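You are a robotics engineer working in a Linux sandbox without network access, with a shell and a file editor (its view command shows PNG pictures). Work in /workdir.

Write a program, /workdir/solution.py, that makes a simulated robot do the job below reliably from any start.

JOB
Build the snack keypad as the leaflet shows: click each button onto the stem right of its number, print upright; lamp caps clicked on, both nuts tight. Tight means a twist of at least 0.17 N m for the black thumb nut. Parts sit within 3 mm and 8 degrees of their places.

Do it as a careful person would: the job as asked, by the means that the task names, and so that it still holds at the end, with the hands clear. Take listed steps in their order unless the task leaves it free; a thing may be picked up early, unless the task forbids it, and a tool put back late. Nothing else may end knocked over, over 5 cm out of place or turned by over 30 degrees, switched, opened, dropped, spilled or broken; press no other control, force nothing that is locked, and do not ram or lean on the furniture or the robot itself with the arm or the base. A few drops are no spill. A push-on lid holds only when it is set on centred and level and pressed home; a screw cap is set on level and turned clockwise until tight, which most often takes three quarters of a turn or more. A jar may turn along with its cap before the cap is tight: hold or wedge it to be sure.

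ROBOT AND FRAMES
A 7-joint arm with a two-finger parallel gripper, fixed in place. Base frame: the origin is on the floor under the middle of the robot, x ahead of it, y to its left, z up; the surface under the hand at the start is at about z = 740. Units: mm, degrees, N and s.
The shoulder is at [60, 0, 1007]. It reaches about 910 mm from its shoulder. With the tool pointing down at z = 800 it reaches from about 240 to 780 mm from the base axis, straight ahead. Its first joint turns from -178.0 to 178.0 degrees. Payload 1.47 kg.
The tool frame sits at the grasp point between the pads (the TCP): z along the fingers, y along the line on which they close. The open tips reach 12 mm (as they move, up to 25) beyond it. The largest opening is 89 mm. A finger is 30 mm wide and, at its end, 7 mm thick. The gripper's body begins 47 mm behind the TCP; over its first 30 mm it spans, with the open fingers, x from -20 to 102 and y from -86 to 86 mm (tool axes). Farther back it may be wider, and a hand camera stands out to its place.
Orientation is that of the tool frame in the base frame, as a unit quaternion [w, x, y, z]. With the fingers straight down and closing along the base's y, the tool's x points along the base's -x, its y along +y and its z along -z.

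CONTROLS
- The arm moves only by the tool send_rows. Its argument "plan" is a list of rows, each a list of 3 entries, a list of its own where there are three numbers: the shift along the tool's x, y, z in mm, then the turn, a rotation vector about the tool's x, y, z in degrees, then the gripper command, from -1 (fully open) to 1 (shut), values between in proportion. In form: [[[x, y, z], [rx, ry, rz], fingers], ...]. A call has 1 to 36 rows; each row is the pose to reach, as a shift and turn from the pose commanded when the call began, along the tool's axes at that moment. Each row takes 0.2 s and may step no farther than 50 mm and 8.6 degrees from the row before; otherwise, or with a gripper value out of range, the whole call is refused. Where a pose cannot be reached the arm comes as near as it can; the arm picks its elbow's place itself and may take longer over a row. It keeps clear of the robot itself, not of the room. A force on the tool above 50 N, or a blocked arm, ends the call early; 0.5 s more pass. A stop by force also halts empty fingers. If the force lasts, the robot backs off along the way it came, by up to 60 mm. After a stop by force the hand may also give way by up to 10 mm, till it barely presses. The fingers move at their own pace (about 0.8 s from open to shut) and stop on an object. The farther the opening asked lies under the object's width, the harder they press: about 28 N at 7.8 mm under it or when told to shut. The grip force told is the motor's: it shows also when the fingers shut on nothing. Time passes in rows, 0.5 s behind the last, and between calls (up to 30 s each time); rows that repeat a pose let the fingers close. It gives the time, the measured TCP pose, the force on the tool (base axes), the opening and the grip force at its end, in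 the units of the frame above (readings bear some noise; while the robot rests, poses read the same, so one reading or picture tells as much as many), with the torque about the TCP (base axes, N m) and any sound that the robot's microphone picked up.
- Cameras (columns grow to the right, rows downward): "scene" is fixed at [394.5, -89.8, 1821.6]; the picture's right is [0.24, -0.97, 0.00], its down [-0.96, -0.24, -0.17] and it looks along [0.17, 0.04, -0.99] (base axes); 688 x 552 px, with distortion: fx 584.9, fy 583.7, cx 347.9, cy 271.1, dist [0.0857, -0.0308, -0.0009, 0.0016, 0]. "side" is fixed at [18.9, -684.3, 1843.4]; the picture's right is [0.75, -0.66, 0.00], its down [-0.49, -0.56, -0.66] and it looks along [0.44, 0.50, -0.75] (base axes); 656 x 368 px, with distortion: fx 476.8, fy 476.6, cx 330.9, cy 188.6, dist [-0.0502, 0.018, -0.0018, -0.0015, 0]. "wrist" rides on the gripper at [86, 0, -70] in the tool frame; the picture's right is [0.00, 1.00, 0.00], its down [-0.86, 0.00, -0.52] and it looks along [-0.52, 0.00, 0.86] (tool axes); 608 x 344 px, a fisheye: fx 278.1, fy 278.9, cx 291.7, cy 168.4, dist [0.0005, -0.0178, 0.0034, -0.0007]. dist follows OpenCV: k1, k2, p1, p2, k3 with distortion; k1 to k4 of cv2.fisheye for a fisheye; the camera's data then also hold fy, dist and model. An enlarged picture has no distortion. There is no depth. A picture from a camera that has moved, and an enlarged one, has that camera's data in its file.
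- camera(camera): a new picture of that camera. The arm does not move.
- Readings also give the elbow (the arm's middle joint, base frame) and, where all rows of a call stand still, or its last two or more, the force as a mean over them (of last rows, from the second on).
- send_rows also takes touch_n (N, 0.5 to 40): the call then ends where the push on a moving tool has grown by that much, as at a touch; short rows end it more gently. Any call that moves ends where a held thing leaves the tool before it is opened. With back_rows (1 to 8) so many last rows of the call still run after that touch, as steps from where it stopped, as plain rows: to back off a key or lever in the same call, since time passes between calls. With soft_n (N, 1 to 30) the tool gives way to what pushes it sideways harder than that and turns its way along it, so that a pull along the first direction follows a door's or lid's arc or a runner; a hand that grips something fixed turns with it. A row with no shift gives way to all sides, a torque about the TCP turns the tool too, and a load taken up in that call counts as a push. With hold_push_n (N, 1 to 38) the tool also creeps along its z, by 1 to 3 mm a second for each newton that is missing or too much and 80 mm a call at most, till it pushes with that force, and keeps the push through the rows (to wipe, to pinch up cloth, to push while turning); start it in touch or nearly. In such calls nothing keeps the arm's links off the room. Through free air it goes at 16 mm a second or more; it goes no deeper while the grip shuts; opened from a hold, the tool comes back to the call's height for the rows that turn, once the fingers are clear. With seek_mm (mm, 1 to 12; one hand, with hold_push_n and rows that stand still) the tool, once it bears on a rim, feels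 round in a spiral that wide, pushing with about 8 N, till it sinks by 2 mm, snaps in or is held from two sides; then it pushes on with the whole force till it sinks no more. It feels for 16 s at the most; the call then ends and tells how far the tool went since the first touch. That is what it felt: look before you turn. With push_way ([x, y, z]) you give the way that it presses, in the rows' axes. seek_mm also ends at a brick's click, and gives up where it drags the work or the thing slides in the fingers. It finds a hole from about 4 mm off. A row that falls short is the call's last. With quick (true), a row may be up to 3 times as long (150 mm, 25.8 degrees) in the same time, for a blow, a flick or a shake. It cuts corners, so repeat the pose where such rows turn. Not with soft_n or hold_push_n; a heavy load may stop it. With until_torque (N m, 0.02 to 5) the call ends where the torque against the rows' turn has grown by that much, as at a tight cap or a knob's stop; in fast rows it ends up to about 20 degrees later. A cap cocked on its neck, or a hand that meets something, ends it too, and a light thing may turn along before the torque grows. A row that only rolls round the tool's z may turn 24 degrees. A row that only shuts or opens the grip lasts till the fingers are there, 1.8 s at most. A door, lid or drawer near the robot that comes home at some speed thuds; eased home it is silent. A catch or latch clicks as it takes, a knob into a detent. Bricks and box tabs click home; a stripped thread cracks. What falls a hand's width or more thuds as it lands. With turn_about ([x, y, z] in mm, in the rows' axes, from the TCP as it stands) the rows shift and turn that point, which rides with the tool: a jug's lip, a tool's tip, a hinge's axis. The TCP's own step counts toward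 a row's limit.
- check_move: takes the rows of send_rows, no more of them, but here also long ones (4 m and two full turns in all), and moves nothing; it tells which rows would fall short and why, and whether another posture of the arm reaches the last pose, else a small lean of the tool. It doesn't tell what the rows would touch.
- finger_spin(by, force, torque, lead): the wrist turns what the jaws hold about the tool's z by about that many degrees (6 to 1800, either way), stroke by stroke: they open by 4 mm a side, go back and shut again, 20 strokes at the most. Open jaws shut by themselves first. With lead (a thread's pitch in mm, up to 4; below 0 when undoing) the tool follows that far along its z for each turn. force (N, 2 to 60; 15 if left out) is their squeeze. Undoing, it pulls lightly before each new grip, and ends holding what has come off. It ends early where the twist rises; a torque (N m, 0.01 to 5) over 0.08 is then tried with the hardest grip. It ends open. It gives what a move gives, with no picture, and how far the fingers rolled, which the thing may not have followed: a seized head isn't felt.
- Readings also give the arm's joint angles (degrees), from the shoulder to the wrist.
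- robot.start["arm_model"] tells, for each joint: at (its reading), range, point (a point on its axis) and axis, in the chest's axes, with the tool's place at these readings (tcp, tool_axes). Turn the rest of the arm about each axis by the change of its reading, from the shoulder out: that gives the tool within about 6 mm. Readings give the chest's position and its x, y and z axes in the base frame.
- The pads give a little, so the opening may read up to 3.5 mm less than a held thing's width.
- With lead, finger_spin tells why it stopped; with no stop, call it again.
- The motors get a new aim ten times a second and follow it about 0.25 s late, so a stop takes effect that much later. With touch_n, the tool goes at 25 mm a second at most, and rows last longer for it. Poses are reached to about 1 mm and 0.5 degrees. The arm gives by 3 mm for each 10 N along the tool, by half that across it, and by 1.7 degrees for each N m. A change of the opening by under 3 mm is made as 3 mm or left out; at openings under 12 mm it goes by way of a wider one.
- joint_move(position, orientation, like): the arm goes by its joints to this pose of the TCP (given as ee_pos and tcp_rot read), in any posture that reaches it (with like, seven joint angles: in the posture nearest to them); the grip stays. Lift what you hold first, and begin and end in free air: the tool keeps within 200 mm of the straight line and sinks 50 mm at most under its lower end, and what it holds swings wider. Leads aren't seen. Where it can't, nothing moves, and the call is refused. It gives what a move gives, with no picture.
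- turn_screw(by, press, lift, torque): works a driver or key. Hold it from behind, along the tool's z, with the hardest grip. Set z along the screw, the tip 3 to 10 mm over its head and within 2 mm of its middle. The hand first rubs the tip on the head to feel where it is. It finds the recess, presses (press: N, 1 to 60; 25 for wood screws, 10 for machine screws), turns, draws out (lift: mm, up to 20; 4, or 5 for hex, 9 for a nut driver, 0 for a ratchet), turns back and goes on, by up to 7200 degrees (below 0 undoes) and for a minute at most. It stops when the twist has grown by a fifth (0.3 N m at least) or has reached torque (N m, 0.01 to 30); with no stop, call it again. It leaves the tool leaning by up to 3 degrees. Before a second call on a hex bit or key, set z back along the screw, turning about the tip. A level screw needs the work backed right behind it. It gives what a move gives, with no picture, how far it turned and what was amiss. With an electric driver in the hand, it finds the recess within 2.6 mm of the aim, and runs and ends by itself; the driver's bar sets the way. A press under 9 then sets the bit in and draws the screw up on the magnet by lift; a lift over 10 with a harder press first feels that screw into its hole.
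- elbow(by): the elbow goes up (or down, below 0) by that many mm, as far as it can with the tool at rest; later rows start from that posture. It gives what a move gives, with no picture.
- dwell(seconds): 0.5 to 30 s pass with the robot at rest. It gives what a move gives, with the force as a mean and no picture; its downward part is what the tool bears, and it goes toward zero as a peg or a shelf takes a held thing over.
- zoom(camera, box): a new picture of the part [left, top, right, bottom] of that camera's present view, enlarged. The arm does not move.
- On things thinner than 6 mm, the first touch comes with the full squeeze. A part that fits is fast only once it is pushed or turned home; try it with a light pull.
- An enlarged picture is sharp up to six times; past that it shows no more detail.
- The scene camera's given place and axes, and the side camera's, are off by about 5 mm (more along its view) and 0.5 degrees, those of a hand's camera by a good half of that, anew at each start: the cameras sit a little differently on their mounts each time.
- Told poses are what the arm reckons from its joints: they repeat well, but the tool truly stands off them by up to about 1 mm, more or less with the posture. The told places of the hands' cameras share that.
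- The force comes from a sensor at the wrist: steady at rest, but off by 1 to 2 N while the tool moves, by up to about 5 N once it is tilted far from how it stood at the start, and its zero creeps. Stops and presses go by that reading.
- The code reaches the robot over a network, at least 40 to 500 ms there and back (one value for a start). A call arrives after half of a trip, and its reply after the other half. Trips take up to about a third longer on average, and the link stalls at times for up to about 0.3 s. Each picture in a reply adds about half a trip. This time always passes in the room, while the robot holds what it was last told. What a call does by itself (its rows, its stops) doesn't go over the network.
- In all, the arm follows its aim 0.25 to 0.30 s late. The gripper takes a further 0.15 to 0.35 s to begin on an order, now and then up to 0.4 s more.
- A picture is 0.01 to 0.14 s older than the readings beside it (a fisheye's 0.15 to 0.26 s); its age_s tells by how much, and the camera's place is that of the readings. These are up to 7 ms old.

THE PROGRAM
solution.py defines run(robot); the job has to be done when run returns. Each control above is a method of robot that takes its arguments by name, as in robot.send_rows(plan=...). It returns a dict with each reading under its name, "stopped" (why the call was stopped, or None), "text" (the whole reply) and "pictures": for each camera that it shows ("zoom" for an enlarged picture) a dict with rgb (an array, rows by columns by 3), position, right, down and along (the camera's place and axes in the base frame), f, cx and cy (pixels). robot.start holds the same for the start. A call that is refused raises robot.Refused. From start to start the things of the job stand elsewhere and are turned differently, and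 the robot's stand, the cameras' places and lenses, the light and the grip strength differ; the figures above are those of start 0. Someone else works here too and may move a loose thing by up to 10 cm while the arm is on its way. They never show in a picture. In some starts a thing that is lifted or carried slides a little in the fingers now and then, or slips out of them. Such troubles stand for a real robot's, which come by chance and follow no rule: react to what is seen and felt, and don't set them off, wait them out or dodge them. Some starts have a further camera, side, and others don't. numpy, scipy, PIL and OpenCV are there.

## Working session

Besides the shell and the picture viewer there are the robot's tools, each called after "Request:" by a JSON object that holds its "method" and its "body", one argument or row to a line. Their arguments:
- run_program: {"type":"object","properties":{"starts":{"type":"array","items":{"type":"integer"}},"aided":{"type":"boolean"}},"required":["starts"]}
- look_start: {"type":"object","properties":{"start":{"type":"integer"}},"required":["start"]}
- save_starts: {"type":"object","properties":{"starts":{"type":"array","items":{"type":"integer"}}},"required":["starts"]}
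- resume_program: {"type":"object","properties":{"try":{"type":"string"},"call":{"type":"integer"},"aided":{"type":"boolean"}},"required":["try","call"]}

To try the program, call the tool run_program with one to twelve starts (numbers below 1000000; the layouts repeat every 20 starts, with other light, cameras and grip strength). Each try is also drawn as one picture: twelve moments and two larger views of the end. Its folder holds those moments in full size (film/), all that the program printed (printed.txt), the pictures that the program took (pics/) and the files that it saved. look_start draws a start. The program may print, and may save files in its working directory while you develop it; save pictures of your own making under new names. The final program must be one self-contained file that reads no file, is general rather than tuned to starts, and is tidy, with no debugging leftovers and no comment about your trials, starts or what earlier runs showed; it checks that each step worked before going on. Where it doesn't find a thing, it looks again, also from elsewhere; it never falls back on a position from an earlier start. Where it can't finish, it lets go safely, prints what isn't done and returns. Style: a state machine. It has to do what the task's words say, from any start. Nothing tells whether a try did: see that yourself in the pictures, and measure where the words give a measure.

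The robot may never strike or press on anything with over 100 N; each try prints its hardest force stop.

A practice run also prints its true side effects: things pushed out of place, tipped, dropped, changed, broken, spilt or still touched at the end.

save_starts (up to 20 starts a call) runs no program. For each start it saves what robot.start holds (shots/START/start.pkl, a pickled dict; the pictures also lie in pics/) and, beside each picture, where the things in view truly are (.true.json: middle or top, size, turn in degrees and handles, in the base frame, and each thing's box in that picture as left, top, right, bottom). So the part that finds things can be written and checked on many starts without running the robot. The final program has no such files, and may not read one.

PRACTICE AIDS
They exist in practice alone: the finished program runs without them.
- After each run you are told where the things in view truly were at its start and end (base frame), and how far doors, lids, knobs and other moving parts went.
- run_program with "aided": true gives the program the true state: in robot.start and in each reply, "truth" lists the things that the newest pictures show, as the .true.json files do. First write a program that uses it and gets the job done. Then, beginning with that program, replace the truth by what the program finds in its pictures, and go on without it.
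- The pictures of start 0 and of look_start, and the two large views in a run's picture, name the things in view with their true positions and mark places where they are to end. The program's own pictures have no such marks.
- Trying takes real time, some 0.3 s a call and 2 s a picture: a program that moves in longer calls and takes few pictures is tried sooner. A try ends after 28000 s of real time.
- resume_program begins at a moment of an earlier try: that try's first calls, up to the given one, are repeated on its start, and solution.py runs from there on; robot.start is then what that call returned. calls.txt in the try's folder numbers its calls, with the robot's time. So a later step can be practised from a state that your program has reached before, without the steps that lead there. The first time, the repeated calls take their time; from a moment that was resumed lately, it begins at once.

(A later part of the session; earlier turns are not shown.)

```bash
cd /workdir && cat src/35_parts.py src/40_calib.py src/50_bench.py
```

```text
# ---------------------------------------------------------------- finding and reading parts

GOOD_MATCH, PLATE_MATCH = 0.4, 0.55


def print_pattern(name, angle, step, size):
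    """A print turned by an angle, laid out like a sheet(), with no mean and unit length."""
    loops = []
    for loop in PRINTS[name].split("/"):
        right, up = np.array([corner.split(",") for corner in loop.split()], float).T / 10
        x, y, _ = turn(UP * angle) @ np.array([up, -right, 0 * up])
        loops.append(np.round((np.column_stack([y, x]) / step + size // 2) * 16).astype(np.int32))
    pattern = cv2.fillPoly(np.zeros((size, size), np.uint8), loops, 255, cv2.LINE_AA, 4).astype(np.float32)
    disc = np.hypot(*(np.indices(pattern.shape) - size // 2)) <= size // 2
    pattern = (pattern - pattern[disc].mean()) * disc
    return pattern / np.linalg.norm(pattern)


def read_print(view, pose, names, most_turn=180):
    """Which of some names a button bears, and its pose turned to match; no name where none is made out."""
    step, size = 0.12, 127
    face = view.sample(sheet(pose @ Pose(UP * 9.7), 8.8, 8.8, step))[..., 0]
    strokes = cv2.MORPH_TOPHAT if COLOURS[names[0]] in ("red", "blue") else cv2.MORPH_BLACKHAT
    face = cv2.morphologyEx(face, strokes, cv2.getStructuringElement(cv2.MORPH_ELLIPSE, (29, 29)))
    disc = np.hypot(*(np.indices(face.shape) - len(face) // 2)) <= len(face) // 2 - 4
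    face = (face - np.median(face[disc])) * disc
    face = (face / (np.linalg.norm(face[disc] - face[disc].mean()) + 1e-6)).astype(np.float32)

    def rate(name, angle):
        return cv2.matchTemplate(face, print_pattern(name, angle, step, size), cv2.TM_CCORR).max(), name, angle

    rough = sorted((rate(name, angle) for name in names for angle in range(-most_turn, most_turn, 8)), reverse=True)
    score, name, angle = max(rate(name, angle + d) for _, name, angle in rough[:4] for d in np.arange(-4, 4.1, 0.5))
    return (name, pose @ Pose(np.zeros(3), turn(UP * angle))) if score > 0.72 else (None, pose)


def toward(axis, rot=np.eye(3)):
    """An orientation turned the shortest way until its z lies along an axis."""
    hinge = np.cross(rot[:, 2], axis)
    hinge = unit(hinge) if np.linalg.norm(hinge) > 1e-6 else rot[:, 0]
    return turn(hinge * angle_between(rot[:, 2], axis)) @ rot


def agreement(view, kind, pose, colour):
    """How well a part at a pose explains a picture: its colour ends at its outline, its creases show."""
    points, across, outline = kind.shape.edges_seen(pose, view.camera.at)
    edge = contrast(view, points[:, None], across[:, None] * 0.6, True, colour)[:, 0]
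    offset, clear = find_edges(view, points, across, outline, 0.25, None)
    sharp = clear * np.exp(-(offset / 0.3) ** 2)
    return float(np.mean((0.7 * np.minimum(edge, 0.8) + 0.4 * sharp)[outline])
                 + 0.3 * np.sum(sharp[~outline] - 0.3) / outline.sum())


def rough_poses(view, kinds, colour, near):
    """The likeliest ways in which a part stands, lies or leans near a point, judged from above."""
    families = [[UP], [level(a) * 0.45 + UP for a in range(0, 360, 45)],
                *[[level(a + b + c) for b in (0, 15, 30) for c in (0, 180)] for a in (0, 45, 90, 135)]]
    guesses = []
    for kind, axes in itertools.product(kinds, families):
        tried = [slide_shape(view, kind.shape, Pose(near, toward(axis)), 8, colour) for axis in axes]
        guesses.append((kind, *max(tried, key=lambda t: t[1])))
    return [guess[:2] for guess in sorted(guesses, key=lambda g: 0.05 * (10 < g[1].lean < 80) - g[2])[:4]]


def nudged(view, kind, pose, colour, reach=2.5):
    """A part's pose shifted a little along the floor to where a picture shows it, and its agreement there."""
    seen, _ = slide_shape(view, kind.shape, pose, reach, colour, step=0.5)
    seen, _ = fit_shape([view], kind.shape, seen, (1, 1, 0.01, 0.01, 0.01, 3), colour, (0.6, 0.4, 0.25))
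    return seen, agreement(view, kind, seen, colour)


def resting_poses(views, kind, guess, colour, floors):
    """A guess fitted flat on each floor, and leaning freely, each with the doubt that attaches to it."""
    above, shape = views[0], kind.shape
    if abs(guess.lean - 90) < 1 or abs(guess.axis[2]) > 0.99:
        for floor in floors:
            flat = Pose(above.at_height(guess.at, floor + kind.height(guess.axis)), guess.rot)
            yield fit_shape([above], shape, flat, (2, 2, 0.01, 0.01, 0.01, 10), colour)[0], 0.0
    pose, _ = fit_shape([above], shape, guess, (2, 2, 0.5, 5, 5, 8), colour, (1, 0.6, 0.4))
    ways = unit(pose.at - above.camera.at) * 1.5, unit(np.cross(pose.at - views[1].camera.at, UP)) / 5
    pose, _ = slide_shape(views[1], shape, pose, 8, colour, ways)
    pose, _ = fit_shape(views, shape, pose, (2, 2, 3, 8, 8, 8), colour)
    if pose.at[2] - kind.height(pose.axis) > min(floors) - 2:
        yield pose, 0.25 if min(pose.lean, abs(pose.lean - 90)) < 8 else 0.08


def hole_in_top(view, kind, pose):
    """Whether a view shows a dark hole where a part at a pose would have its top."""
    light = view.sample(sheet(pose @ Pose(UP * kind.half), 6, 6, 1.5))[..., 0]
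    return (angle_between(view.camera.at - pose.at, pose.axis) < 60
            and np.median(light) - np.median(light[3:6, 3:6]) > 0.45)


def locate(views, guesses, colour, floors):
    """The kind, label and pose of the part that fits the views best, and its agreement with each.

    The first view is from above. A print that can be read tells which end of a button is its top.
    """
    found = []
    for (kind, guess), flip in itertools.product(guesses, (0, 180)):
        for pose, doubt in resting_poses(views, kind, guess @ Pose(np.zeros(3), turn(EX * flip)), colour, floors):
            seen, marks = zip(*[nudged(view, kind, pose, colour) for view in views])
            doubt += 0.05 * (kind is not BUTTON and pose.lean > 150)
            doubt += 0.3 * (kind is NUT and any(hole_in_top(view, kind, pose) for view in views))
            doubt += 0.02 * max(np.sum((s.at - pose.at) ** 2) for s in seen)
            found.append((np.mean(marks) - doubt, kind, pose, seen, marks))
    found.sort(key=lambda f: -f[0])
    for merit, kind, pose, seen, marks in found[:5]:
        slant, k = min((angle_between(view.camera.at - pose.at, pose.axis), k) for k, view in enumerate(views))
        if kind is BUTTON and slant < 65 and merit > found[0][0] - 0.25:
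            label, turned = read_print(views[k], seen[k], [name for name in PRINTS if COLOURS[name] == colour])
            if label:
                return kind, label, Pose(pose.at, toward(pose.axis, turned.rot)), marks
    _, kind, pose, _, marks = found[0]
    return kind, None, pose, marks


def measure_hold(view, part, expected):
    """The pose of a part that is held upright, or None if it has slid or tipped in the fingers."""
    kind, colour = part.kind, part.colour
    seen, match = nudged(view, kind, expected, colour, 1.5)
    tipped, _ = fit_shape([view], kind.shape, seen, (1, 1, 0.01, 4, 4, 0.01), colour)
    slid = np.linalg.norm(seen.at - expected.at) > 1.5 or angle_between(tipped.axis, expected.axis) > 3.5
    if match < GOOD_MATCH or slid:
        return None
    label, seen = read_print(view, seen, [part.label], 40) if kind is BUTTON else (None, seen)
    return seen if label == part.label else None


def post_shift(view, shape, post):
    """How far a picture shows a stem or stud off its expected pose; None if it is not made out near there."""
    fits = [fit_shape([view], shape, post.shifted((x, y, 0)), (1, 1, 0.01, 0.01, 0.01, 0.01), reaches=(0.6, 0.3, 0.2))
            for x, y in itertools.product(np.linspace(-3, 3, 5), repeat=2)]
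    pose, match = max(fits, key=lambda fit: fit[1])
    return pose.at - post.at if match > GOOD_MATCH else None


def measure_plate(views, guesses):
    """The pose of the plate that fits the views best, starting from each of some guesses; or None."""
    fits = [fit_shape(views, PLATE, guess, (2, 2, 4, 3, 3, 2), reaches=(3, 2, 1, 0.6, 0.4)) for guess in guesses]
    pose, match = max(fits, key=lambda fit: fit[1], default=(None, 0))
    return pose if match > PLATE_MATCH else None


class Map:
    """Pictures laid flat on one height, a mm to a cell; rows run along x and columns along y."""

    def __init__(self, views, middle, half_x, half_y):
        self.views, self.points = views, sheet(Pose(np.array(middle, float)), half_x, half_y, 1.0)
        self.tones = np.zeros(self.points.shape, np.float32)
        self.covered = np.zeros(self.points.shape[:2], bool)
        for view in views:
            shown = view.shows_past_hand(self.points)
            self.tones[shown] = view.sample(self.points)[shown] + [view.exposure - views[0].exposure, 0, 0]
            self.covered |= shown

    def shows_around(self, point):
        cell = np.round(self.views[0].at_height(point, self.points[0, 0, 2]) - self.points[0, 0])[:2].astype(int)
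        return bool(np.all(cell >= 14) and self.covered[cell[0] - 14:, cell[1] - 14:][:29, :29].sum() == 29 * 29)

    def mask(self, colour):
        return (colour_share(self.tones, colour) > 0.5) & self.covered

    def patches(self, mask, close=5, thin=7):
        """The cells of each solid patch of a mask, largest first."""
        mask = mask.astype(np.uint8)
        for operation, size in ((cv2.MORPH_CLOSE, close), (cv2.MORPH_OPEN, thin)):
            mask = cv2.morphologyEx(mask, operation, cv2.getStructuringElement(cv2.MORPH_ELLIPSE, (size, size)))
        cells = ndimage.value_indices(ndimage.label(mask)[0], ignore_value=0)
        return sorted(cells.values(), key=lambda c: -len(c[0]))

    def rectangle(self, cells, z):
        """The pose and half sizes of the rectangle round a patch that lies at height z; y is its long way."""
        points = self.views[0].at_height(self.points[cells], z)
        (x, y), sides, angle = cv2.minAreaRect(points[:, :2].astype(np.float32))
        yaw = (angle + (90 if sides[0] > sides[1] else 0) + 90) % 180 - 90
        return Pose(np.array([x, y, z]), turn(UP * yaw)), np.sort(sides) / 2

    def mat_cells(self):
        _, warm, green = np.moveaxis(self.tones, -1, 0)
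        patches = self.patches((warm > -0.6) & (warm < -0.02) & (abs(green) < 0.15) & self.covered, 3, 15)
        return patches[0] if patches and len(patches[0][0]) > 3000 else None

    def balance(self, cells):
        """Takes out the camera's colour cast, judged by cells of the mat, and gives it."""
        cast = np.median(self.tones[cells], axis=0)[1:] - MAT_TONES
        for tones in (self.tones, *[view.tones for view in self.views]):
            tones[..., 1:] -= cast
        return cast

    def best_view(self, point):
        return min(self.views, key=lambda v: np.linalg.norm(v.project(point) - np.array(v.rgb.shape[1::-1]) / 2))

    def panel(self, colour, shape, z, allowed=True):
        """The pose of the board or the plate, found by its colour, size and edges; or None."""
        for cells in self.patches(self.mask(colour) & allowed, 9, 9)[:4]:
            pose, half = self.rectangle(cells, z)
            if np.all(abs(half - PLATE_HALF) < 22):
                view = self.best_view(pose.at)
                turned = [pose @ Pose(np.zeros(3), turn(UP * a)) for a in (0, 180)]
                pose, _ = max((slide_shape(view, shape, p, 16) for p in turned), key=lambda t: t[1])
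                return fit_shape(self.views, shape, pose, (3, 3, 0.01, 0.01, 0.01, 3), reaches=(2, 1, 0.6))[0]
        return None

    def clutter(self, allowed):
        """The cells of each large thing that is neither table nor mat."""
        odd = np.any([self.mask(colour) for colour in set(COLOURS.values())], axis=0)
        return [cells for cells in self.patches(odd & allowed, 9, 31) if len(cells[0]) > 2500]

    def spots(self, allowed, colours):
        """The colour and place of each patch of a part's size, clearest first."""
        disc = cv2.getStructuringElement(cv2.MORPH_ELLIPSE, (19, 19)).astype(np.float32)
        peaks = []
        for colour in sorted(colours):
            share = (colour_share(self.tones, colour) * (self.covered & allowed)).astype(np.float32)
            inside = cv2.GaussianBlur(cv2.filter2D(share, -1, disc / disc.sum()), (0, 0), 2)
            smooth = np.pad(cv2.blur(share, (7, 7)), 24)
            for cell in np.argwhere((inside > 0.25) & (inside == cv2.dilate(inside, np.uint8(disc)))):
                ring = np.array([smooth[tuple(cell + 24 + np.int32(level(a)[:2] * 23))] for a in range(0, 360, 20)])
                clear = inside[tuple(cell)] - ring.mean() - 0.7 * np.minimum(ring[:9], ring[9:]).max()
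                peaks.append((clear * (0.7 if colour in ("white", "black") else 1), colour, self.points[tuple(cell)]))
        spots = []
        for clear, colour, point in sorted(peaks, key=lambda p: -p[0]):
            if clear > 0.36 and all(np.linalg.norm(point - other) > 19 for _, other in spots):
                spots.append((colour, point))
        return spots


# ---------------------------------------------------------------- finding the board

def calibrate(views, board):
    """Finds the board and the error of the wrist camera's mount from views of the bare board."""
    marks = np.array([(x, y, BASE_TOP) for x, y in SEATS.values()])
    rough = np.median([slide_shape(view, BOARD, board, 48, step=1.5)[0].at for view in views], axis=0)
    board, sightings = Pose(rough, board.rot), []
    for view in views:
        seen, _ = slide_shape(view, BOARD, board, 14)
        seen, _ = fit_shape([view], BOARD, seen, (3, 3, 5, 1, 1, 2))
        sightings.append((view.camera, view.camera.local(seen.place(marks))))

    def unpack(x):
        return Pose(x[:3], turn(x[3:6])), Pose(board.at + x[6:9], turn(UP * x[9]) @ board.rot)

    def misses(x):
        fix, pose = unpack(x)
        gaps = [np.cross(unit(seen), (camera @ fix).local(pose.place(marks))) for camera, seen in sightings]
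        return np.r_[np.ravel(gaps), x[:3] / 10, x[3:6], x[8] * 2]

    result = least_squares(misses, np.zeros(10), loss="soft_l1", f_scale=0.5)
    return *unpack(result.x), float(np.sqrt(np.mean(result.fun[:-7] ** 2) * 3))


# ---------------------------------------------------------------- what is in the way

PAD_HALF = 15.0
TIP = 25.3  # how far the fingertips reach beyond the TCP when they hold a part


def tip_reach(opening):
    return float(np.interp(opening, (22, 36, 64, 89), (TIP, 24.5, 20.5, 12)))


@functools.lru_cache
def hand_spheres(opening):
    """The hand as rows of x, y, z and radius in the tool's frame."""
    tip, inner = tip_reach(opening), opening / 2
    knuckles = [(0, y, z, 15) for y, z in np.linspace((inner + 8, tip - 42), (max(54, inner + 33), -38), 4)]
    half = np.array([
        *itertools.product(np.linspace(-PAD_HALF, PAD_HALF, 7), (inner, inner + 7), tip - np.r_[0, 6, 12, 20, 30], [0]),
        *itertools.product((-9, -3, 3, 9), [inner + 14], tip - np.r_[12, 20, 28], [0]),
        *knuckles,
        *itertools.product((-22, 0, 22), (12, 38), (-62, -88), [22]),
        *itertools.product((55, 84), [18], [-88], [20]),
        (104, 22, -88, 14), (98, 22, -74, 9), (-46, 18, -104, 24),
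        (0, 0, -135, 52), (0, 0, -190, 55), (0, 0, -250, 62)])
    return np.vstack([half, half * [1, -1, 1, 1]])


def spheres_at(pose, spheres):
    return np.column_stack([pose.place(spheres[:, :3]), spheres[:, 3]])


def prism(middle, top, half=(0, 0), radius=0.0, yaw=0.0):
    """An upright solid with a rounded rectangle for its outline."""
    return [middle[0], middle[1], top, half[0], half[1], radius, np.radians(yaw)]


def gap(spheres, prisms):
    """The least distance between spheres and prisms; below 0 where they overlap."""
    if not len(prisms):
        return np.inf
    x, y, top, half_x, half_y, radius, yaw = np.array(prisms).T
    dx, dy, above = spheres[:, :1] - x, spheres[:, 1:2] - y, spheres[:, 2:3] - top
    u, v = abs(dx * np.cos(yaw) + dy * np.sin(yaw)) - half_x, abs(dy * np.cos(yaw) - dx * np.sin(yaw)) - half_y
    aside = np.hypot(np.maximum(u, 0), np.maximum(v, 0)) + np.minimum(np.maximum(u, v), 0) - radius
    apart = np.where((aside > 0) & (above > 0), np.hypot(aside, above), np.maximum(aside, above))
    return float(np.min(apart - spheres[:, 3:]))


class Space:
    """The floors and things round the hand, and the leaflet that leans back behind the mat."""

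    def __init__(self, floors, things, leaflet_foot):
        self.floors, self.things, self.leaflet_foot = np.array(floors), np.array(things), leaflet_foot

    def room(self, spheres, over_floor=1.0):
        """How far spheres stay from all things; below 0 if they come too near a floor."""
        if gap(spheres, self.floors) < over_floor:
            return -1.0
        leaflet = self.leaflet_foot.local(spheres[:, :3]) @ unit(np.array([-1, 0, 0.36])) - spheres[:, 3]
        return min(gap(spheres, self.things), leaflet.min())

    def hand_room(self, pose, *openings):
        return min(self.room(spheres_at(pose, hand_spheres(round(opening)))) for opening in openings)


@dataclass(eq=False)
class Part:
    """A loose part. Its kind and a button's label are known once it was seen from close by."""
    colour: str
    pose: Pose
    kind: Kind = None
    label: str = None

    def outline(self):
        if self.kind is None:
            return prism(self.pose.at, self.pose.at[2] + 14, radius=16)
        steep, radius = abs(self.pose.axis[2]), self.kind.radius
        half = self.kind.half * np.hypot(*self.pose.axis[:2]), radius * (1 - steep)
        return prism(self.pose.at, self.pose.at[2] + self.kind.height(self.pose.axis), half, radius * steep,
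                     bearing(self.pose.axis))

    def could_be(self, name):
        return self.colour == COLOURS[name] and self.kind in (None, KINDS[name]) and self.label in (None, name)


class Bench:
    """What is known of the places of all things."""

    def __init__(self, board, mat, mat_half):
        self.board, self.mat, self.mat_half = board, mat, mat_half
        self.plate = None
        self.parts, self.fitted, self.clutter, self.rails, self.false_spots = [], [], [], [], []

    def height(self, over_board):
        return self.board.at[2] + over_board

    def post(self, name):
        """The pose of the foot of a part's stem or stud."""
        return self.board @ Pose(np.array([*{**SEATS, **STUDS}[name], 0.0]))

    def seat(self, name):
        """The pose of a part once it is fitted."""
        if name == "plate":
            return self.board @ Pose(UP * PLATE_TOP)
        return self.post(name).shifted(UP * ((PLATE_TOP if name in STUDS else SEATED_FOOT) + KINDS[name].half))

    def floors(self):
        panels = [prism(p.at, p.at[2], PLATE_HALF, yaw=p.yaw) for p in (self.board, self.plate) if p]
        return [prism(self.mat.at, self.height(TABLE_TOP), radius=1e4),
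                prism(self.mat.at, self.height(MAT_TOP), self.mat_half, 1.0, self.mat.yaw), *panels]

    def floors_near(self, point, within=0.0):
        """The heights of the floors under a point or that close beside it, lowest first."""
        return sorted(floor[2] for floor in self.floors() if gap(np.array([[*point[:2], 0, 0]]), [floor]) < within)

    def space(self, without=None, seat=None):
        """What is in the hand's way, but for the part that it handles and the seat that it is for."""
        def on_board(x, y, top, half=(0, 0), radius=0.0):
            return prism(self.board.place((x, y, 0)), self.height(top), half, radius, self.board.yaw)

        things = [part.outline() for part in self.parts if part is not without] + self.clutter + self.rails
        for side in (-1, 1):
            things += [on_board(side * 73, 0, WALL_TOP, (2, 115)), on_board(0, side * 113, WALL_TOP, (75, 2))]
        for name, (x, y) in {**SEATS, **STUDS}.items():
            if name in self.fitted:
                things.append(Part(COLOURS[name], self.seat(name), KINDS[name]).outline())
            elif name != seat:
                things.append(on_board(x, y, STUD_TOP if name in STUDS else STEM_TOP, radius=6))
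        if self.plate and seat != "plate":
            handle = self.plate.place((*HANDLE, HANDLE_TOP))
            things.append(prism(handle, handle[2], HANDLE_HALF, yaw=self.plate.yaw))
        return Space(self.floors(), things, self.mat @ Pose(EX * (self.mat_half[0] + 10)))

    def free_spots(self, part):
        """Level places well away from all other things, nearest to the part and the board first."""
        space = self.space(without=part)
        grid = sheet(self.mat @ Pose(EX * -70), self.mat_half[0] + 20, self.mat_half[1] - 60, 20).reshape(-1, 3)
        spots = [np.array([*point[:2], self.floors_near(point)[-1]]) for point in grid
                 if self.floors_near(point, 45) == self.floors_near(point, -45)
                 and gap(np.array([[*point[:2], 0, 0]]), space.things) > 55]
        return sorted((spot for spot in spots if spot[2] < self.height(MAT_TOP + 1)),
                      key=lambda spot: np.linalg.norm(spot - part.pose.at) + np.linalg.norm(spot - self.board.at))

    def over_panel(self, chart, with_plate=True):
        """Which cells of a map show the board or the loose plate."""
        over = np.zeros(chart.covered.shape, bool)
        for panel in filter(None, (self.board, with_plate and self.plate)):
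            for z in (panel.at[2] + WALL_TOP, self.height(MAT_TOP)):
                over |= np.all(abs(panel.local(chart.views[0].at_height(chart.points, z))[..., :2])
                               < np.add(PLATE_HALF, 2), axis=-1)
        return over

    def on_table(self, points):
        x, y, _ = np.moveaxis(self.mat.local(points), -1, 0)
        return (x < self.mat_half[0] + 5) & (x > -self.mat_half[0] - 235) & (abs(y + 25) < self.mat_half[1] + 85)

    def note(self, chart, lost_colour=None):
        """Brings the loose parts up to date with a map; the panels are searched only for a lost colour."""
        def middle(point):
            return chart.views[0].at_height(point, self.floors_near(point)[-1] + 10)

        def beside(point, others, distance):
            return any(np.linalg.norm((point - other)[:2]) < distance for other in others)

        table = self.on_table(chart.points)
        spots = chart.spots(table & ~self.over_panel(chart), set(COLOURS.values()))
        if lost_colour:
            spots += chart.spots(table & self.over_panel(chart, lost_colour != "white"), [lost_colour])
        taken = [self.seat(name).at for name in self.fitted] + self.false_spots
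        spots = [(colour, middle(point)) for colour, point in spots if not beside(middle(point), taken, 12)
                 and gap(np.array([[*point[:2], 0, 0]]), self.clutter) > 0]
        for part in list(self.parts):
            same = [s for s in spots if s[0] == part.colour and beside(s[1], [part.pose.at], 9 if part.kind else 16)]
            spots = [s for s in spots if not any(s is other for other in same)]
            if same and part.kind is None:
                part.pose = Pose(same[0][1])
            elif not same and chart.shows_around(part.pose.at) and part.pose.at[2] < self.height(0):
                self.parts.remove(part)
        known = [part.pose.at for part in self.parts]
        self.parts += [Part(colour, Pose(point)) for colour, point in spots if not beside(point, known, 17)]

    def confirm(self, part):
        """Keeps a part that was seen from close by, in place of whatever a map made of it."""
        self.parts = [other for other in self.parts if np.linalg.norm(other.pose.at - part.pose.at) > 15] + [part]

    def drop_panel_spots(self):
        """Forgets the spots on the panels that might have been a lost part, once that is found."""
        self.parts = [part for part in self.parts if part.kind or part.pose.at[2] < self.height(0)]

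    def parts_near(self, point):
        """The loose parts that may be in the hand's way at a point, nearest first."""
        ranked = sorted(self.parts, key=lambda part: np.linalg.norm(part.pose.at - point))
        return [part for part in ranked if np.linalg.norm(part.pose.at - point) < 50]

    def note_large_things(self, chart):
        """Finds the plate, while it is loose, and anything else that is big, in a map of the whole table."""
        if "plate" not in self.fitted:
            height = self.height(RAIL_TOP + PLATE_THICK)
            self.plate = chart.panel("white", PLATE, height, self.on_table(chart.points)) or self.plate
        near_mat = np.all(abs(self.mat.local(chart.points)[..., :2]) < self.mat_half + [0, 250], axis=-1)
        boxes = [chart.rectangle(cells, self.height(MAT_TOP))
                 for cells in chart.clutter(near_mat & ~self.over_panel(chart))]
        self.clutter = [prism(pose.at, self.height(TABLE_TOP + 70), half, 5, pose.yaw) for pose, half in boxes]

    def note_mat_edge(self, views):
        edges = Shape(block((*-self.mat_half, TABLE_TOP - MAT_TOP), (*self.mat_half, 0), spacing=1.5))
        self.mat, _ = fit_shape(views, edges, self.mat, (3, 3, 0.01, 0.01, 0.01, 0.01), reaches=(2, 1, 0.5))
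```

```bash
cd /workdir && cat src/60_arm.py src/65_plan.py
```

```text
# ---------------------------------------------------------------- the arm

class Setback(Exception):
    """A step did not work; the text says what was seen or felt."""


def pose_of(reading):
    w, x, y, z = reading["tcp_rot"]
    return Pose(np.array(reading["ee_pos"], float), Rotation.from_quat([x, y, z, w]).as_matrix())


class Kinematics:
    """The arm's joints, to choose postures with the elbow up and the wrist untwisted."""

    def __init__(self, start):
        model = start["arm_model"]
        chest = Pose(np.array(start["chest position"]), np.array(start["chest axes"]).T)
        self.zero = np.array(model["at"])
        self.axes = unit(np.array(model["axis"]) @ chest.rot.T)
        self.points = chest.place(model["point"])
        self.tool = chest @ Pose(np.array(model["tcp"]), np.array(model["tool_axes"]).T)
        self.low, self.high = (np.array(model["range"]) + [10, -10]).T
        self.low[[1, 3]], self.high[3] = (-45, 45), 162
        self.shoulder = self.points[1]

    def forward(self, joints):
        """The tool's pose, its shift and turn for each degree of each joint, and the joints' places."""
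        link, axes, points = Pose(np.zeros(3)), [], []
        for axis, point, angle in zip(self.axes, self.points, joints - self.zero):
            axes.append(link.rot @ axis)
            points.append(link.place(point))
            rot = turn(axis * angle)
            link = link @ Pose(point - rot @ point, rot)
        tool = link @ self.tool
        return tool, np.hstack([np.radians(np.cross(axes, tool.at - points)), axes]).T, points

    def links(self, joints):
        """The arm from the shoulder to the wrist as spheres."""
        points = self.forward(joints)[2]
        middles = np.vstack([np.linspace(points[1], points[3], 6), np.linspace(points[3], points[5], 7)])
        return np.column_stack([middles, np.linspace(85, 60, len(middles))])

    def azimuth(self, point):
        return bearing(point - self.shoulder)

    def aloft(self, azimuth):
        """A high pose with the hand straight down, toward one side."""
        return Pose(self.shoulder + level(azimuth) * 450 + UP * 40, hand(azimuth))

    def posture(self, goal):
        """Joint angles that reach a pose well inside their limits, or None."""
        wrist = goal.at - goal.axis * 250
        azimuth = self.azimuth(wrist)
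        outward = np.degrees(np.arcsin(goal.axis @ level(azimuth)))
        roll = wrap(azimuth - bearing(np.cross(UP, goal.rot[:, 1])))
        joints = np.array([azimuth, 30, 0, 95, 0, 55 - outward, np.clip(roll, -160, 160)])
        scale = np.array([1, 1, 1, 5, 5, 5])
        for _ in range(30):
            tool, slopes, _ = self.forward(joints)
            miss = np.r_[goal.at - tool.at, turn_vector(goal.rot @ tool.rot.T)] * scale
            slopes = slopes * scale[:, None]
            bounded = np.clip(joints, self.low + 1, self.high - 1)
            wanted = np.where([0, 0, 1, 0, 1, 0, 0], 0, bounded)
            urge = np.where(bounded != joints, 1, [0, 0, 3e-4, 0, 3e-4, 0, 0])
            step = np.linalg.solve(slopes.T @ slopes + np.diag(urge + 1e-4),
                                   slopes.T @ miss + urge * (wanted - joints))
            joints = joints + step / max(1, abs(step).max() / 25)
            if abs(step).max() < 0.2:
                break
        inside = np.all((joints > self.low) & (joints < self.high)) and np.all(abs(joints[[2, 4]]) < (40, 70))
        return joints if inside and np.linalg.norm(miss) < 1.5 else None


class Arm:
    """Moves the hand and takes pictures. Poses are in the frame that the wrist camera tells."""

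    CAMERA_AT = np.array([86.0, 0.0, -70.3])
    WIDEST = 88.8

    def __init__(self, robot):
        self.robot, self.reading = robot, robot.start
        self.joints = Kinematics(robot.start)
        self.opening = self.WIDEST
        self.offset = np.zeros(3)
        self.mount_error = self.scene_error = Pose(np.zeros(3))
        self.casts = {"wrist": np.zeros(2), "scene": np.zeros(2)}
        self.load = np.zeros((0, 4))
        self.lens = self.full_picture("wrist")
        self.mount = Pose(self.CAMERA_AT, pose_of(robot.start).rot.T @ View(self.lens).camera.rot)

    @property
    def pose(self):
        return pose_of(self.reading).shifted(self.offset)

    @property
    def width(self):
        return self.reading["grip_width"]

    @property
    def angles(self):
        return np.array(self.reading["joint angles"])

    def body(self):
        """The hand and what it holds as spheres in the tool's frame."""
        return np.vstack([hand_spheres(round(self.width)), self.load])

    def full_picture(self, camera):
        return self.robot.start["pictures"].get(camera) or self.robot.camera(camera=camera)["pictures"][camera]

    def send(self, poses, **options):
        """Runs rows to the given poses; gives why they were stopped, or None."""
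        start, fingers = self.pose, float(np.clip(1 - 2 * self.opening / self.WIDEST, -1, 1))
        plan = [[start.local(p.at).tolist(), turn_vector(start.rot.T @ p.rot).tolist(), fingers] for p in poses]
        self.reading = self.robot.send_rows(plan=plan, **options)
        return self.reading["stopped"]

    def line(self, goal, step=30.0, rest=1, **options):
        """Moves straight to a pose."""
        start = self.pose
        shift, spin = goal.at - start.at, turn_vector(goal.rot @ start.rot.T)
        count = 1 + int(max(min(np.linalg.norm(shift) / step, 30), np.linalg.norm(spin) / 7))
        path = [Pose(start.at + shift * s, turn(spin * s) @ start.rot) for s in np.arange(1, count + 1) / count]
        return self.send(path + path[-1:] * rest, **options)

    def move(self, goal, **options):
        """Moves straight to a pose through free air."""
        if self.line(goal, **options):
            raise Setback(f"a move was stopped: {self.reading['stopped']}")

    def press(self, force, rows=8, stir=0.0):
        """Pushes straight down with a force and gives way sideways, while it stirs in circles of some radius.

        Tells whether something was heard to click.
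        """
        start = self.pose
        circles = [start.shifted(level(a) * stir * min(1, a / 180)) for a in range(45, 765, 45)] if stir else []
        self.send(circles + [start] * rows, hold_push_n=force, soft_n=max(2 if stir else 1, force / 8),
                  push_way=(-UP @ start.rot).tolist())
        return any(sound in str(self.reading.get("heard")) for sound in ("snap", "click"))

    def ease_off(self):
        """Takes the push off what the hand bears on."""
        if self.reading["contact_force"][2] > 6:
            self.press(2, rows=5)

    def spin(self, by, torque):
        """Turns a nut with the fingers; gives why that ended early, or an empty text."""
        self.reading = self.robot.finger_spin(by=by, force=20, torque=torque, lead=float(np.sign(by)))
        self.opening = self.width if self.reading["grip_force"] < 5 else 0
        return self.reading["stopped"] or ""

    def lift(self, by, **options):
        self.move(self.pose.shifted(UP * by), **options)

    def grip(self, opening):
        self.opening = opening
        self.send([self.pose] * 3)

    def swing(self, goal, joints):
        """Moves by the joints to a pose, in a given posture; by rows on the same way if that is refused.

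        It then waits for the hand to settle, as a picture is a little older than its readings.
        """
        x, y, z, w = Rotation.from_matrix(goal.rot).as_quat()
        try:
            self.reading = self.robot.joint_move(position=(goal.at - self.offset).tolist(),
                                                 orientation=[w, x, y, z], like=joints.tolist())
        except self.robot.Refused:
            count = 2 + int(abs(joints - self.angles).max() / 3.5)
            path = [self.joints.forward(angles)[0] for angles in np.linspace(self.angles, joints, count)[1:]]
            path += [goal] * 3
            for first in range(0, len(path), 20):
                if self.send(path[first:first + 20]):
                    break
        if self.reading["stopped"]:
            raise Setback(f"a move was stopped: {self.reading['stopped']}")
        self.reading = self.robot.dwell(seconds=0.5)

    def look(self, point, half):
        """An enlarged wrist picture that shows so many mm to each side of a point."""
        local = (self.pose @ self.mount @ self.mount_error).local(point)
        off_axis = np.arctan2(np.hypot(*local[:2]), local[2])
        pixel = unit(local[:2]) * off_axis * self.lens["f"] + [self.lens["cx"], self.lens["cy"]]
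        radius = np.arctan(half / np.linalg.norm(local)) * self.lens["f"]
        size = np.array(self.lens["rgb"].shape[1::-1])
        radius = min(radius, size.min() / 2)
        pixel = np.clip(pixel, radius, size - radius)
        reply = self.robot.zoom(camera="wrist", box=np.r_[pixel - radius, pixel + radius].tolist())
        view = View(reply["pictures"]["zoom"], self.casts["wrist"])
        self.offset = view.camera.at - pose_of(self.reading).place(self.CAMERA_AT)
        view.camera = view.camera @ self.mount_error
        view.hide(spheres_at(self.pose, hand_spheres(round(self.width))))
        return view

    def overview(self):
        """The four quarters of the scene camera's picture, enlarged."""
        height, width = self.full_picture("scene")["rgb"].shape[:2]
        views = []
        for x, y in itertools.product((0, 0.47), repeat=2):
            box = [x * width, y * height, (x + 0.53) * width, (y + 0.53) * height]
            views.append(View(self.robot.zoom(camera="scene", box=box)["pictures"]["zoom"], self.casts["scene"]))
            views[-1].camera = self.scene_error @ views[-1].camera
            views[-1].hide(np.vstack([spheres_at(self.pose, self.body()), self.joints.links(self.angles)]))
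        return views

    def sweep(self):
        """Three wide wrist pictures of the table, from high up."""
        views = []
        for azimuth in (0, 40, -40):
            goal = Pose(self.joints.aloft(azimuth).at + UP * 60, hand(azimuth, 25))
            self.swing(goal, self.joints.posture(goal))
            views.append(self.look(goal.place((-80, 0, 300)), 300))
        return views


# ---------------------------------------------------------------- planning

HOVER = 45.0
PICK_SLACK, RELEASE_SLACK = 9.0, 5.0
LEAST_ROOM = 1.3


def hand_over(middle, heading, tilt, along, low):
    """The pose with the lowest finger corner at a height and a point so far along the pads' width."""
    rot = hand(heading, tilt)
    corner = rot @ [-PAD_HALF * np.sign(tilt), 0, TIP]
    depth = (middle[2] - along * rot[2, 0] + corner[2] - low) / rot[2, 2]
    return Pose(middle - rot @ [along, 0, depth], rot)


def bite(kind, held, reach=0.0):
    """How many mm of a held part's straight side or top face lie well between the pads, given some more reach."""
    if abs(held.axis[1]) > 0.7:
        face = kind.radius - kind.half + kind.straight
        x, _, z = (held.at + np.outer(np.arange(-face, face + 1), UP)).T
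    else:
        x, _, z = held.place(np.outer(np.arange(-kind.half, kind.straight), UP)).T
    return float(np.sum(ramp(np.minimum(PAD_HALF - abs(x), TIP + reach - z), 1, 4)))


def grip_width(kind, held):
    return 2 * (kind.half if abs(held.axis[1]) > 0.7 else kind.radius)


def setting_tilt(kind, held, least):
    """The tilt at which a held part is best set down, whether it then stands, and the merit of that.

    least is how far the fingers must then be over the floor.
    """
    tilts = np.arange(-24, 63, 2)
    ups = np.column_stack([np.sin(np.radians(tilts)), 0 * tilts, -np.cos(np.radians(tilts))])
    steep = np.clip(ups @ held.axis, -1, 1)
    lean = np.degrees(np.arccos(steep))
    corners = ups @ (np.array([[-PAD_HALF, 0, TIP], [PAD_HALF, 0, TIP]]) - held.at).T
    clear = kind.half * abs(steep) + kind.radius * np.sqrt(1 - steep ** 2) + corners.min(axis=1)
    merit = np.select([clear < least, lean < 25, abs(lean - 90) < 25, lean > 170],
                      [-np.inf, 20 - lean / 7, -abs(lean - 90) / 7, -20], -np.inf) - 2 * np.maximum(2.4 - clear, 0)
    best = np.argmax(merit - abs(tilts) / 50)
    return tilts[best], lean[best] < 25, merit[best]


@dataclass
class Move:
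    """Where the hand takes a part and where it lets go of it: on its seat, or on a free spot."""
    pick: Pose
    release: Pose
    fits: bool
    slack: float = PICK_SLACK  # how much wider than the part the fingers come down


class Planner:
    def __init__(self, arm, bench):
        self.arm, self.joints, self.bench = arm, arm.joints, bench

    def reaches(self, pose, space, rises=(0, HOVER)):
        for rise in rises:
            joints = self.joints.posture(pose.shifted(UP * rise))
            if joints is None or space.room(self.joints.links(joints), 10) < 10:
                return False
        return True

    def twist(self, pose):
        """How far the wrist is turned from its middle."""
        return abs(wrap(pose.yaw - self.joints.azimuth(pose.at)))

    def fitting(self, part, name):
        """The best move that takes a standing part to its seat, or None. The hand tilts to reach a far seat."""
        if part.pose.lean > 1:
            return None
        kind, width = part.kind, 2 * part.kind.radius

        def rated(poses, space, opening):
            rooms = [space.hand_room(pose, width, opening) for pose in poses]
            return [(min(room, 4) - self.twist(pose) / 150 if room > LEAST_ROOM and self.reaches(pose, space)
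                     else -np.inf, pose) for room, pose in zip(rooms, poses)]

        moves, seat = [], self.bench.seat(name)
        outward, tilt = self.joints.azimuth(seat.at), 0
        while kind is not NUT and tilt < 20 and self.joints.posture(
                hand_over(seat.at + level(outward) * 6, outward, tilt, 0, seat.at[2] + HOVER)) is None:
            tilt += 10
        for lift in kind.lifts:
            holds = [hand_over(np.zeros(3), heading, tilt, -0.4 * tilt, lift - kind.half)
                     for heading in range(0, 360, 6)]
            picks = rated([part.pose @ hold for hold in holds], self.bench.space(part), width + PICK_SLACK)
            releases = rated([seat @ hold for hold in holds], self.bench.space(part, name), width + RELEASE_SLACK)
            pairs = zip(picks, releases) if kind is BUTTON else itertools.product(picks, releases)
            moves += [(a + b - lift, Move(pick, release, True)) for (a, pick), (b, release) in pairs]
        merit, move = max(moves, key=lambda m: m[0])
        return move if merit > -np.inf else None

    def grasps(self, part):
        """Hand poses that would close on a part, by its sides or, where it lies, by its ends."""
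        middle, steep = part.pose.at, abs(part.pose.axis[2])
        bottom = middle[2] - part.kind.height(part.pose.axis)
        if steep > 0.97:
            ways = range(0, 360, 15), (0, -8, 14, 24, 34, 44), (0, -5, -10), bottom + np.r_[4, 8, 12]
        else:
            headings = bearing(part.pose.axis) + np.arange(0, 360, 180 if steep > 0.15 else 90)
            ways = (headings, (-26, -14, -8, 0, 14, 26, 34, 44), (-11, -10, -8, -5, 0, 5, 10),
                    bottom + np.r_[1.3, 3, 5, 7, 9.5, 11.5])
        return [hand_over(middle, *way) for way in itertools.product(*ways)]

    def restaging(self, part, bold=False):
        """The best move that brings a part to a free spot, standing if that can be done; or None.

        A bold move makes do with less room and a shallower grip.
        """
        space, kind, options = self.bench.space(part), part.kind, []
        slack, least_room, reach = (RELEASE_SLACK, 0.4, 4) if bold else (PICK_SLACK, LEAST_ROOM, 0)
        for pick in self.grasps(part):
            held = pick.inverse() @ part.pose
            hold, width = bite(kind, held, reach), grip_width(kind, held)
            _, stands, merit = setting_tilt(kind, held, 1.15)
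            if hold > 3.5 and merit > -np.inf and (stands or part.pose.lean > 1):
                room = space.hand_room(pick, width, width + slack)
                if room > least_room:
                    ease = min(room, 4) + min(bite(kind, held), 9) / 2 + pick.lean / 40 - self.twist(pick) / 150
                    options.append((ease if bold else ease + merit, pick, held))
        for _, pick, held in sorted(options, key=lambda o: -o[0]):
            release = self.reaches(pick, space) and self.has_way(pick) and self.setting_down(part, held)
            if release:
                return Move(pick, release, False, slack)
        return None

    def can_stand_up(self, spot, axis, space):
        """Whether the hand could take a part that lies on a spot from its top end, to set it upright."""
        pick = hand_over(spot + unit(spot * [1, 1, 0]) * 15, bearing(axis), -14, -11, spot[2])
        return self.twist(pick) < 110 and self.reaches(pick, space)

    def setting_down(self, part, held):
        """The pose at which the hand can leave a held part on a free spot, or None."""
        space, width = self.bench.space(part), grip_width(part.kind, held)
        tilt, stands, _ = setting_tilt(part.kind, held, -4)
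        for spot in self.bench.free_spots(part)[:60]:
            azimuth = self.joints.azimuth(spot)
            if not self.reaches(hand_over(spot, azimuth, 0, 0, spot[2]), space):
                continue
            for side in (70, -70, 100, -100, 35, -35) if tilt > 45 else (0, 45, -45, 90, -90, 135, -135):
                rot = hand(azimuth + side, tilt)
                axis = rot @ held.axis
                release = Pose(spot + UP * part.kind.height(axis) - rot @ held.at, rot)
                lowest = spheres_at(release, hand_spheres(round(width)))[:, 2].min()
                release = release.shifted(UP * max(spot[2] + 1.1 - lowest, 0))
                if ((stands or self.can_stand_up(spot, axis, space))
                        and space.hand_room(release, width, width + PICK_SLACK) > 12
                        and self.reaches(release, space) and self.has_way(release)):
                    return release
        return None

    def plate_hold(self, plate):
        """The hand's pose on the plate's handle, in the plate's frame; tilted more to reach a far plate."""
        for tilt in (20, 25, 30, 35, 40):
            rot = hand(0, tilt)
            corner = rot @ [-PAD_HALF, 0, tip_reach(2 * HANDLE_HALF[1])]
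            hold = Pose(np.array([HANDLE[0] - HANDLE_HALF[0] - 1, HANDLE[1], 4.5]) - corner, rot)
            if self.reaches((plate @ hold).shifted(EX * 5), self.bench.space(), (0, HOVER + 20)):
                return hold
        raise Setback("its handle is out of reach")

    def viewpoint(self, target, sight, distance):
        """A pose from which the wrist camera sees a target, as nearly along a line of sight as can be."""
        space, options = self.bench.space(), []
        for heading, tilt in itertools.product(range(0, 360, 15), range(-20, 61, 10)):
            rot = hand(heading, tilt)
            x, y, z = sight @ rot
            pitch, yaw = np.clip(np.arctan2(-x, z), 0.2, 0.42), np.clip(np.arcsin(y), -0.35, 0.35)
            ray = rot @ [-np.sin(pitch) * np.cos(yaw), np.sin(yaw), np.cos(pitch) * np.cos(yaw)]
            pose = Pose(target - ray * distance - rot @ Arm.CAMERA_AT, rot)
            options.append((angle_between(ray, sight) + 12 * abs(yaw) + abs(tilt - 15) / 10 + self.twist(pose) / 25
                            + abs(wrap(heading - self.arm.pose.yaw)) / 30, pose))
        for _, pose in sorted(options, key=lambda o: o[0]):
            if (space.room(spheres_at(pose, self.arm.body()), 30) > 20 and self.reaches(pose, space, [0])
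                    and self.has_way(pose, 0)):
                return pose
        raise Setback("the wrist camera cannot be brought over the place")

    def raised(self, pose, rise):
        """A pose higher up and, for a great rise, drawn in toward the robot."""
        out = (pose.at - self.joints.shoulder) * [1, 1, 0]
        inward = np.clip(rise - 60, 0, max(0, np.linalg.norm(out) - 380))
        return pose.shifted(UP * rise - unit(out) * inward)

    def swing_is_clear(self, start, end):
        space, body = self.bench.space(), self.arm.body()
        return all(space.room(np.vstack([spheres_at(self.joints.forward(joints)[0], body),
                                         self.joints.links(joints)]), 30) > 18
                   for joints in np.linspace(start, end, 16))

    def way_to(self, goal, start, highest=200):
        """The lowest pose over a goal to which the arm can swing from a posture, and its joints there; or None."""
        for rise in (0, 30, 60, 120, 200):
            over = self.raised(goal, rise)
            joints = self.joints.posture(over) if rise <= highest else None
            if joints is not None and self.swing_is_clear(start, joints):
                return over, joints
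        return None

    def has_way(self, goal, rise=HOVER):
        """Whether the hand can come over a pose from high up."""
        high = self.joints.aloft(self.joints.azimuth(goal.at))
        return self.way_to(goal.shifted(UP * rise), self.joints.posture(high)) is not None

    def travel(self, goal, detour=True):
        """Takes the hand up, across and down to a pose, clear of everything; if need be by way of a high one."""
        high = self.joints.aloft(self.joints.azimuth(goal.at))
        for leave, highest in ((0, 30), (30, 60), (40, 120), (120, 200)):
            if leave and self.arm.pose.at[2] < high.at[2] - 20:
                self.arm.move(self.raised(self.arm.pose, leave))
            way = self.way_to(goal, self.arm.angles, highest)
            if way:
                self.arm.swing(*way)
                if way[0].at[2] > goal.at[2]:
                    self.arm.move(goal, rest=3)
                return
        if not detour:
            raise Setback("there is no clear way for the hand")
        self.travel(high, False)
        self.travel(goal, False)
```

```bash
cd /workdir && ls runs/031_start328; head -40 runs/031_start328/dbg.txt | cut -c1-200; cat runs/031_start328/printed.txt | head; cat dev/e31.py
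```

```text
calls.txt
dbg.txt
film
film.png
log.pkl
pics
printed.txt
solution.py
sweep.jpg
!! red cap: FORCED
recover [['red cap']] call 0 t=0
!! red cap: FORCED
recover [['red cap']] call 0 t=0
find_board [['red cap']] call 0 t=0
!! red cap: the board is not seen
recover [['red cap']] call 11 t=19
find_board [['red cap']] call 11 t=19
   board [612.5  77.7 772. ] lean0.0 yaw0 ax-161 mat [636.   77.7 748. ] lean0.0 yaw0 ax0 [163.58 444.28]
calibrate [['red cap']] call 17 t=24
   calib [-0.08  1.62  9.19] [0.25 0.24 0.  ] [610.3  80.7 771.8] lean0.0 yaw-0 ax-161 0.15
   parts [] plate None clutter [] {'wrist': array([-0.08, -0.02]), 'scene': array([-0.02,  0.  ])}
search [['red cap']] call 35 t=54
   parts [('yellow', 709, -80), ('yellow', 579, -152), ('yellow', 511, -69), ('yellow', 659, -211), ('green', 554, 367), ('red', 543, 237), ('red', 457, 167), ('white', 581, -276), ('white', 578, -200
examine [['red cap']] call 41 t=62
   locate red cap None [457.6 165.5 747.3] lean90.0 yaw12 ax-78 [0.74 0.68 0.9 ]
   fit note_mat_edge mat [ 3.79  0.01 -0.  ] [-0. -0. -0.] score 0.17 None
plan [['red cap']] call 51 t=82
   move red restage [452.7 164.4 768.1] lean180.0 yaw12 ax0 -> [422.9 158.  768.1] lean180.0 yaw24 ax0 cpu 0.5
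pick [['red cap']] call 51 t=82
   seen [-0.14 -0.1  -0.  ] m 0.74
   held [ 4.4 -0.  20. ] lean90.0 yaw0 ax90 w 19.2 q [ 25.   7.  -2. 138.   0.  35.  11.]
set_down [['red cap']] call 59 t=99
     64 send_rows {'touch_n': 1.5} [421.8, 158.1, 766.8] F [-0.1, 0.0, 0.1] T [0.01, 0.01, 0.0] w 19.2 stopped in row 5: the force on the tool changed by as much as was asked; the commanded pos  
examine [['red cap']] call 66 t=111
   locate red cap None [427.3 160.1 747.3] lean90.0 yaw25 ax-65 [0.75 0.66 0.79]
plan [['red cap']] call 76 t=127
   move red restage [432.  150.1 768.3] lean172.0 yaw-65 ax115 -> [428.5 144.2 769.1] lean118.0 yaw94 ax94 cpu 0.6
pick [['red cap']] call 76 t=127
   seen [-0.23  0.53 -0.  ] m 0.67
   held [-7.7  0.  21.7] lean97.9 yaw-85 ax0 w 14.8 q [ 19.   3.   0. 142.  13.  36.  74.]
set_down [['red cap']] call 84 t=145
     86 joint_move REFUSED it found no way there; nothing moved [427. 145. 844.] [ -16.   12.    9.  139.   66.   69. -150.] [ 18.7  -1.1   0.3 140.8  11.9  41.7  75.8]
     95 send_rows {'touch_n': 1.5} [427.7, 144.0, 767.6] F [-1.4, -0.8, -0.6] T [0.19, -0.1, -0.19] w 14.8 stopped in row 5: the force on the tool changed by as much as was asked; the commanded pos  
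examine [['red cap']] call 97 t=177
   locate red cap None [427.5 154.1 749.6] lean0.0 yaw-0 ax-50 [0.7  0.67]
plan [['red cap']] call 105 t=187
   move red fits [427.5 154.1 772.6] lean180.0 yaw24 ax130 -> [665.3 146.7 807.3] lean180.0 yaw-0 ax19 cpu 0.7
pick [['red cap']] call 105 t=187
   seen [-0.34 -0.06 -0.  ] m 0.63
red cap: FORCED
red cap: FORCED
red cap: the board is not seen
END ['green cap'] calls 140 cpu 16 t 252.9

# ---- experiment: the scene camera misses the board
_fb = Job.find_board
def _find(self):
    if self.setbacks < 2: raise Setback('FORCED')
    r = _fb(self); print('   board', P(self.bench.board), 'mat', P(self.bench.mat), self.bench.mat_half); return r
Job.find_board = _find
_sw = Arm.sweep
def _sweep(self):
    v = _sw(self); m = Map(v, (600, 0, 758), 400, 750)
    im = np.zeros(m.points.shape, np.uint8)
    for w in v:
        s = w.shows_past_hand(m.points); im[s] = w.sample(m.points, w.rgb)[s]
    cv2.imwrite('sweep.jpg', im[::-1, ::-1, ::-1]); return v
Arm.sweep = _sweep
STOP_AFTER = 'red cap'
```

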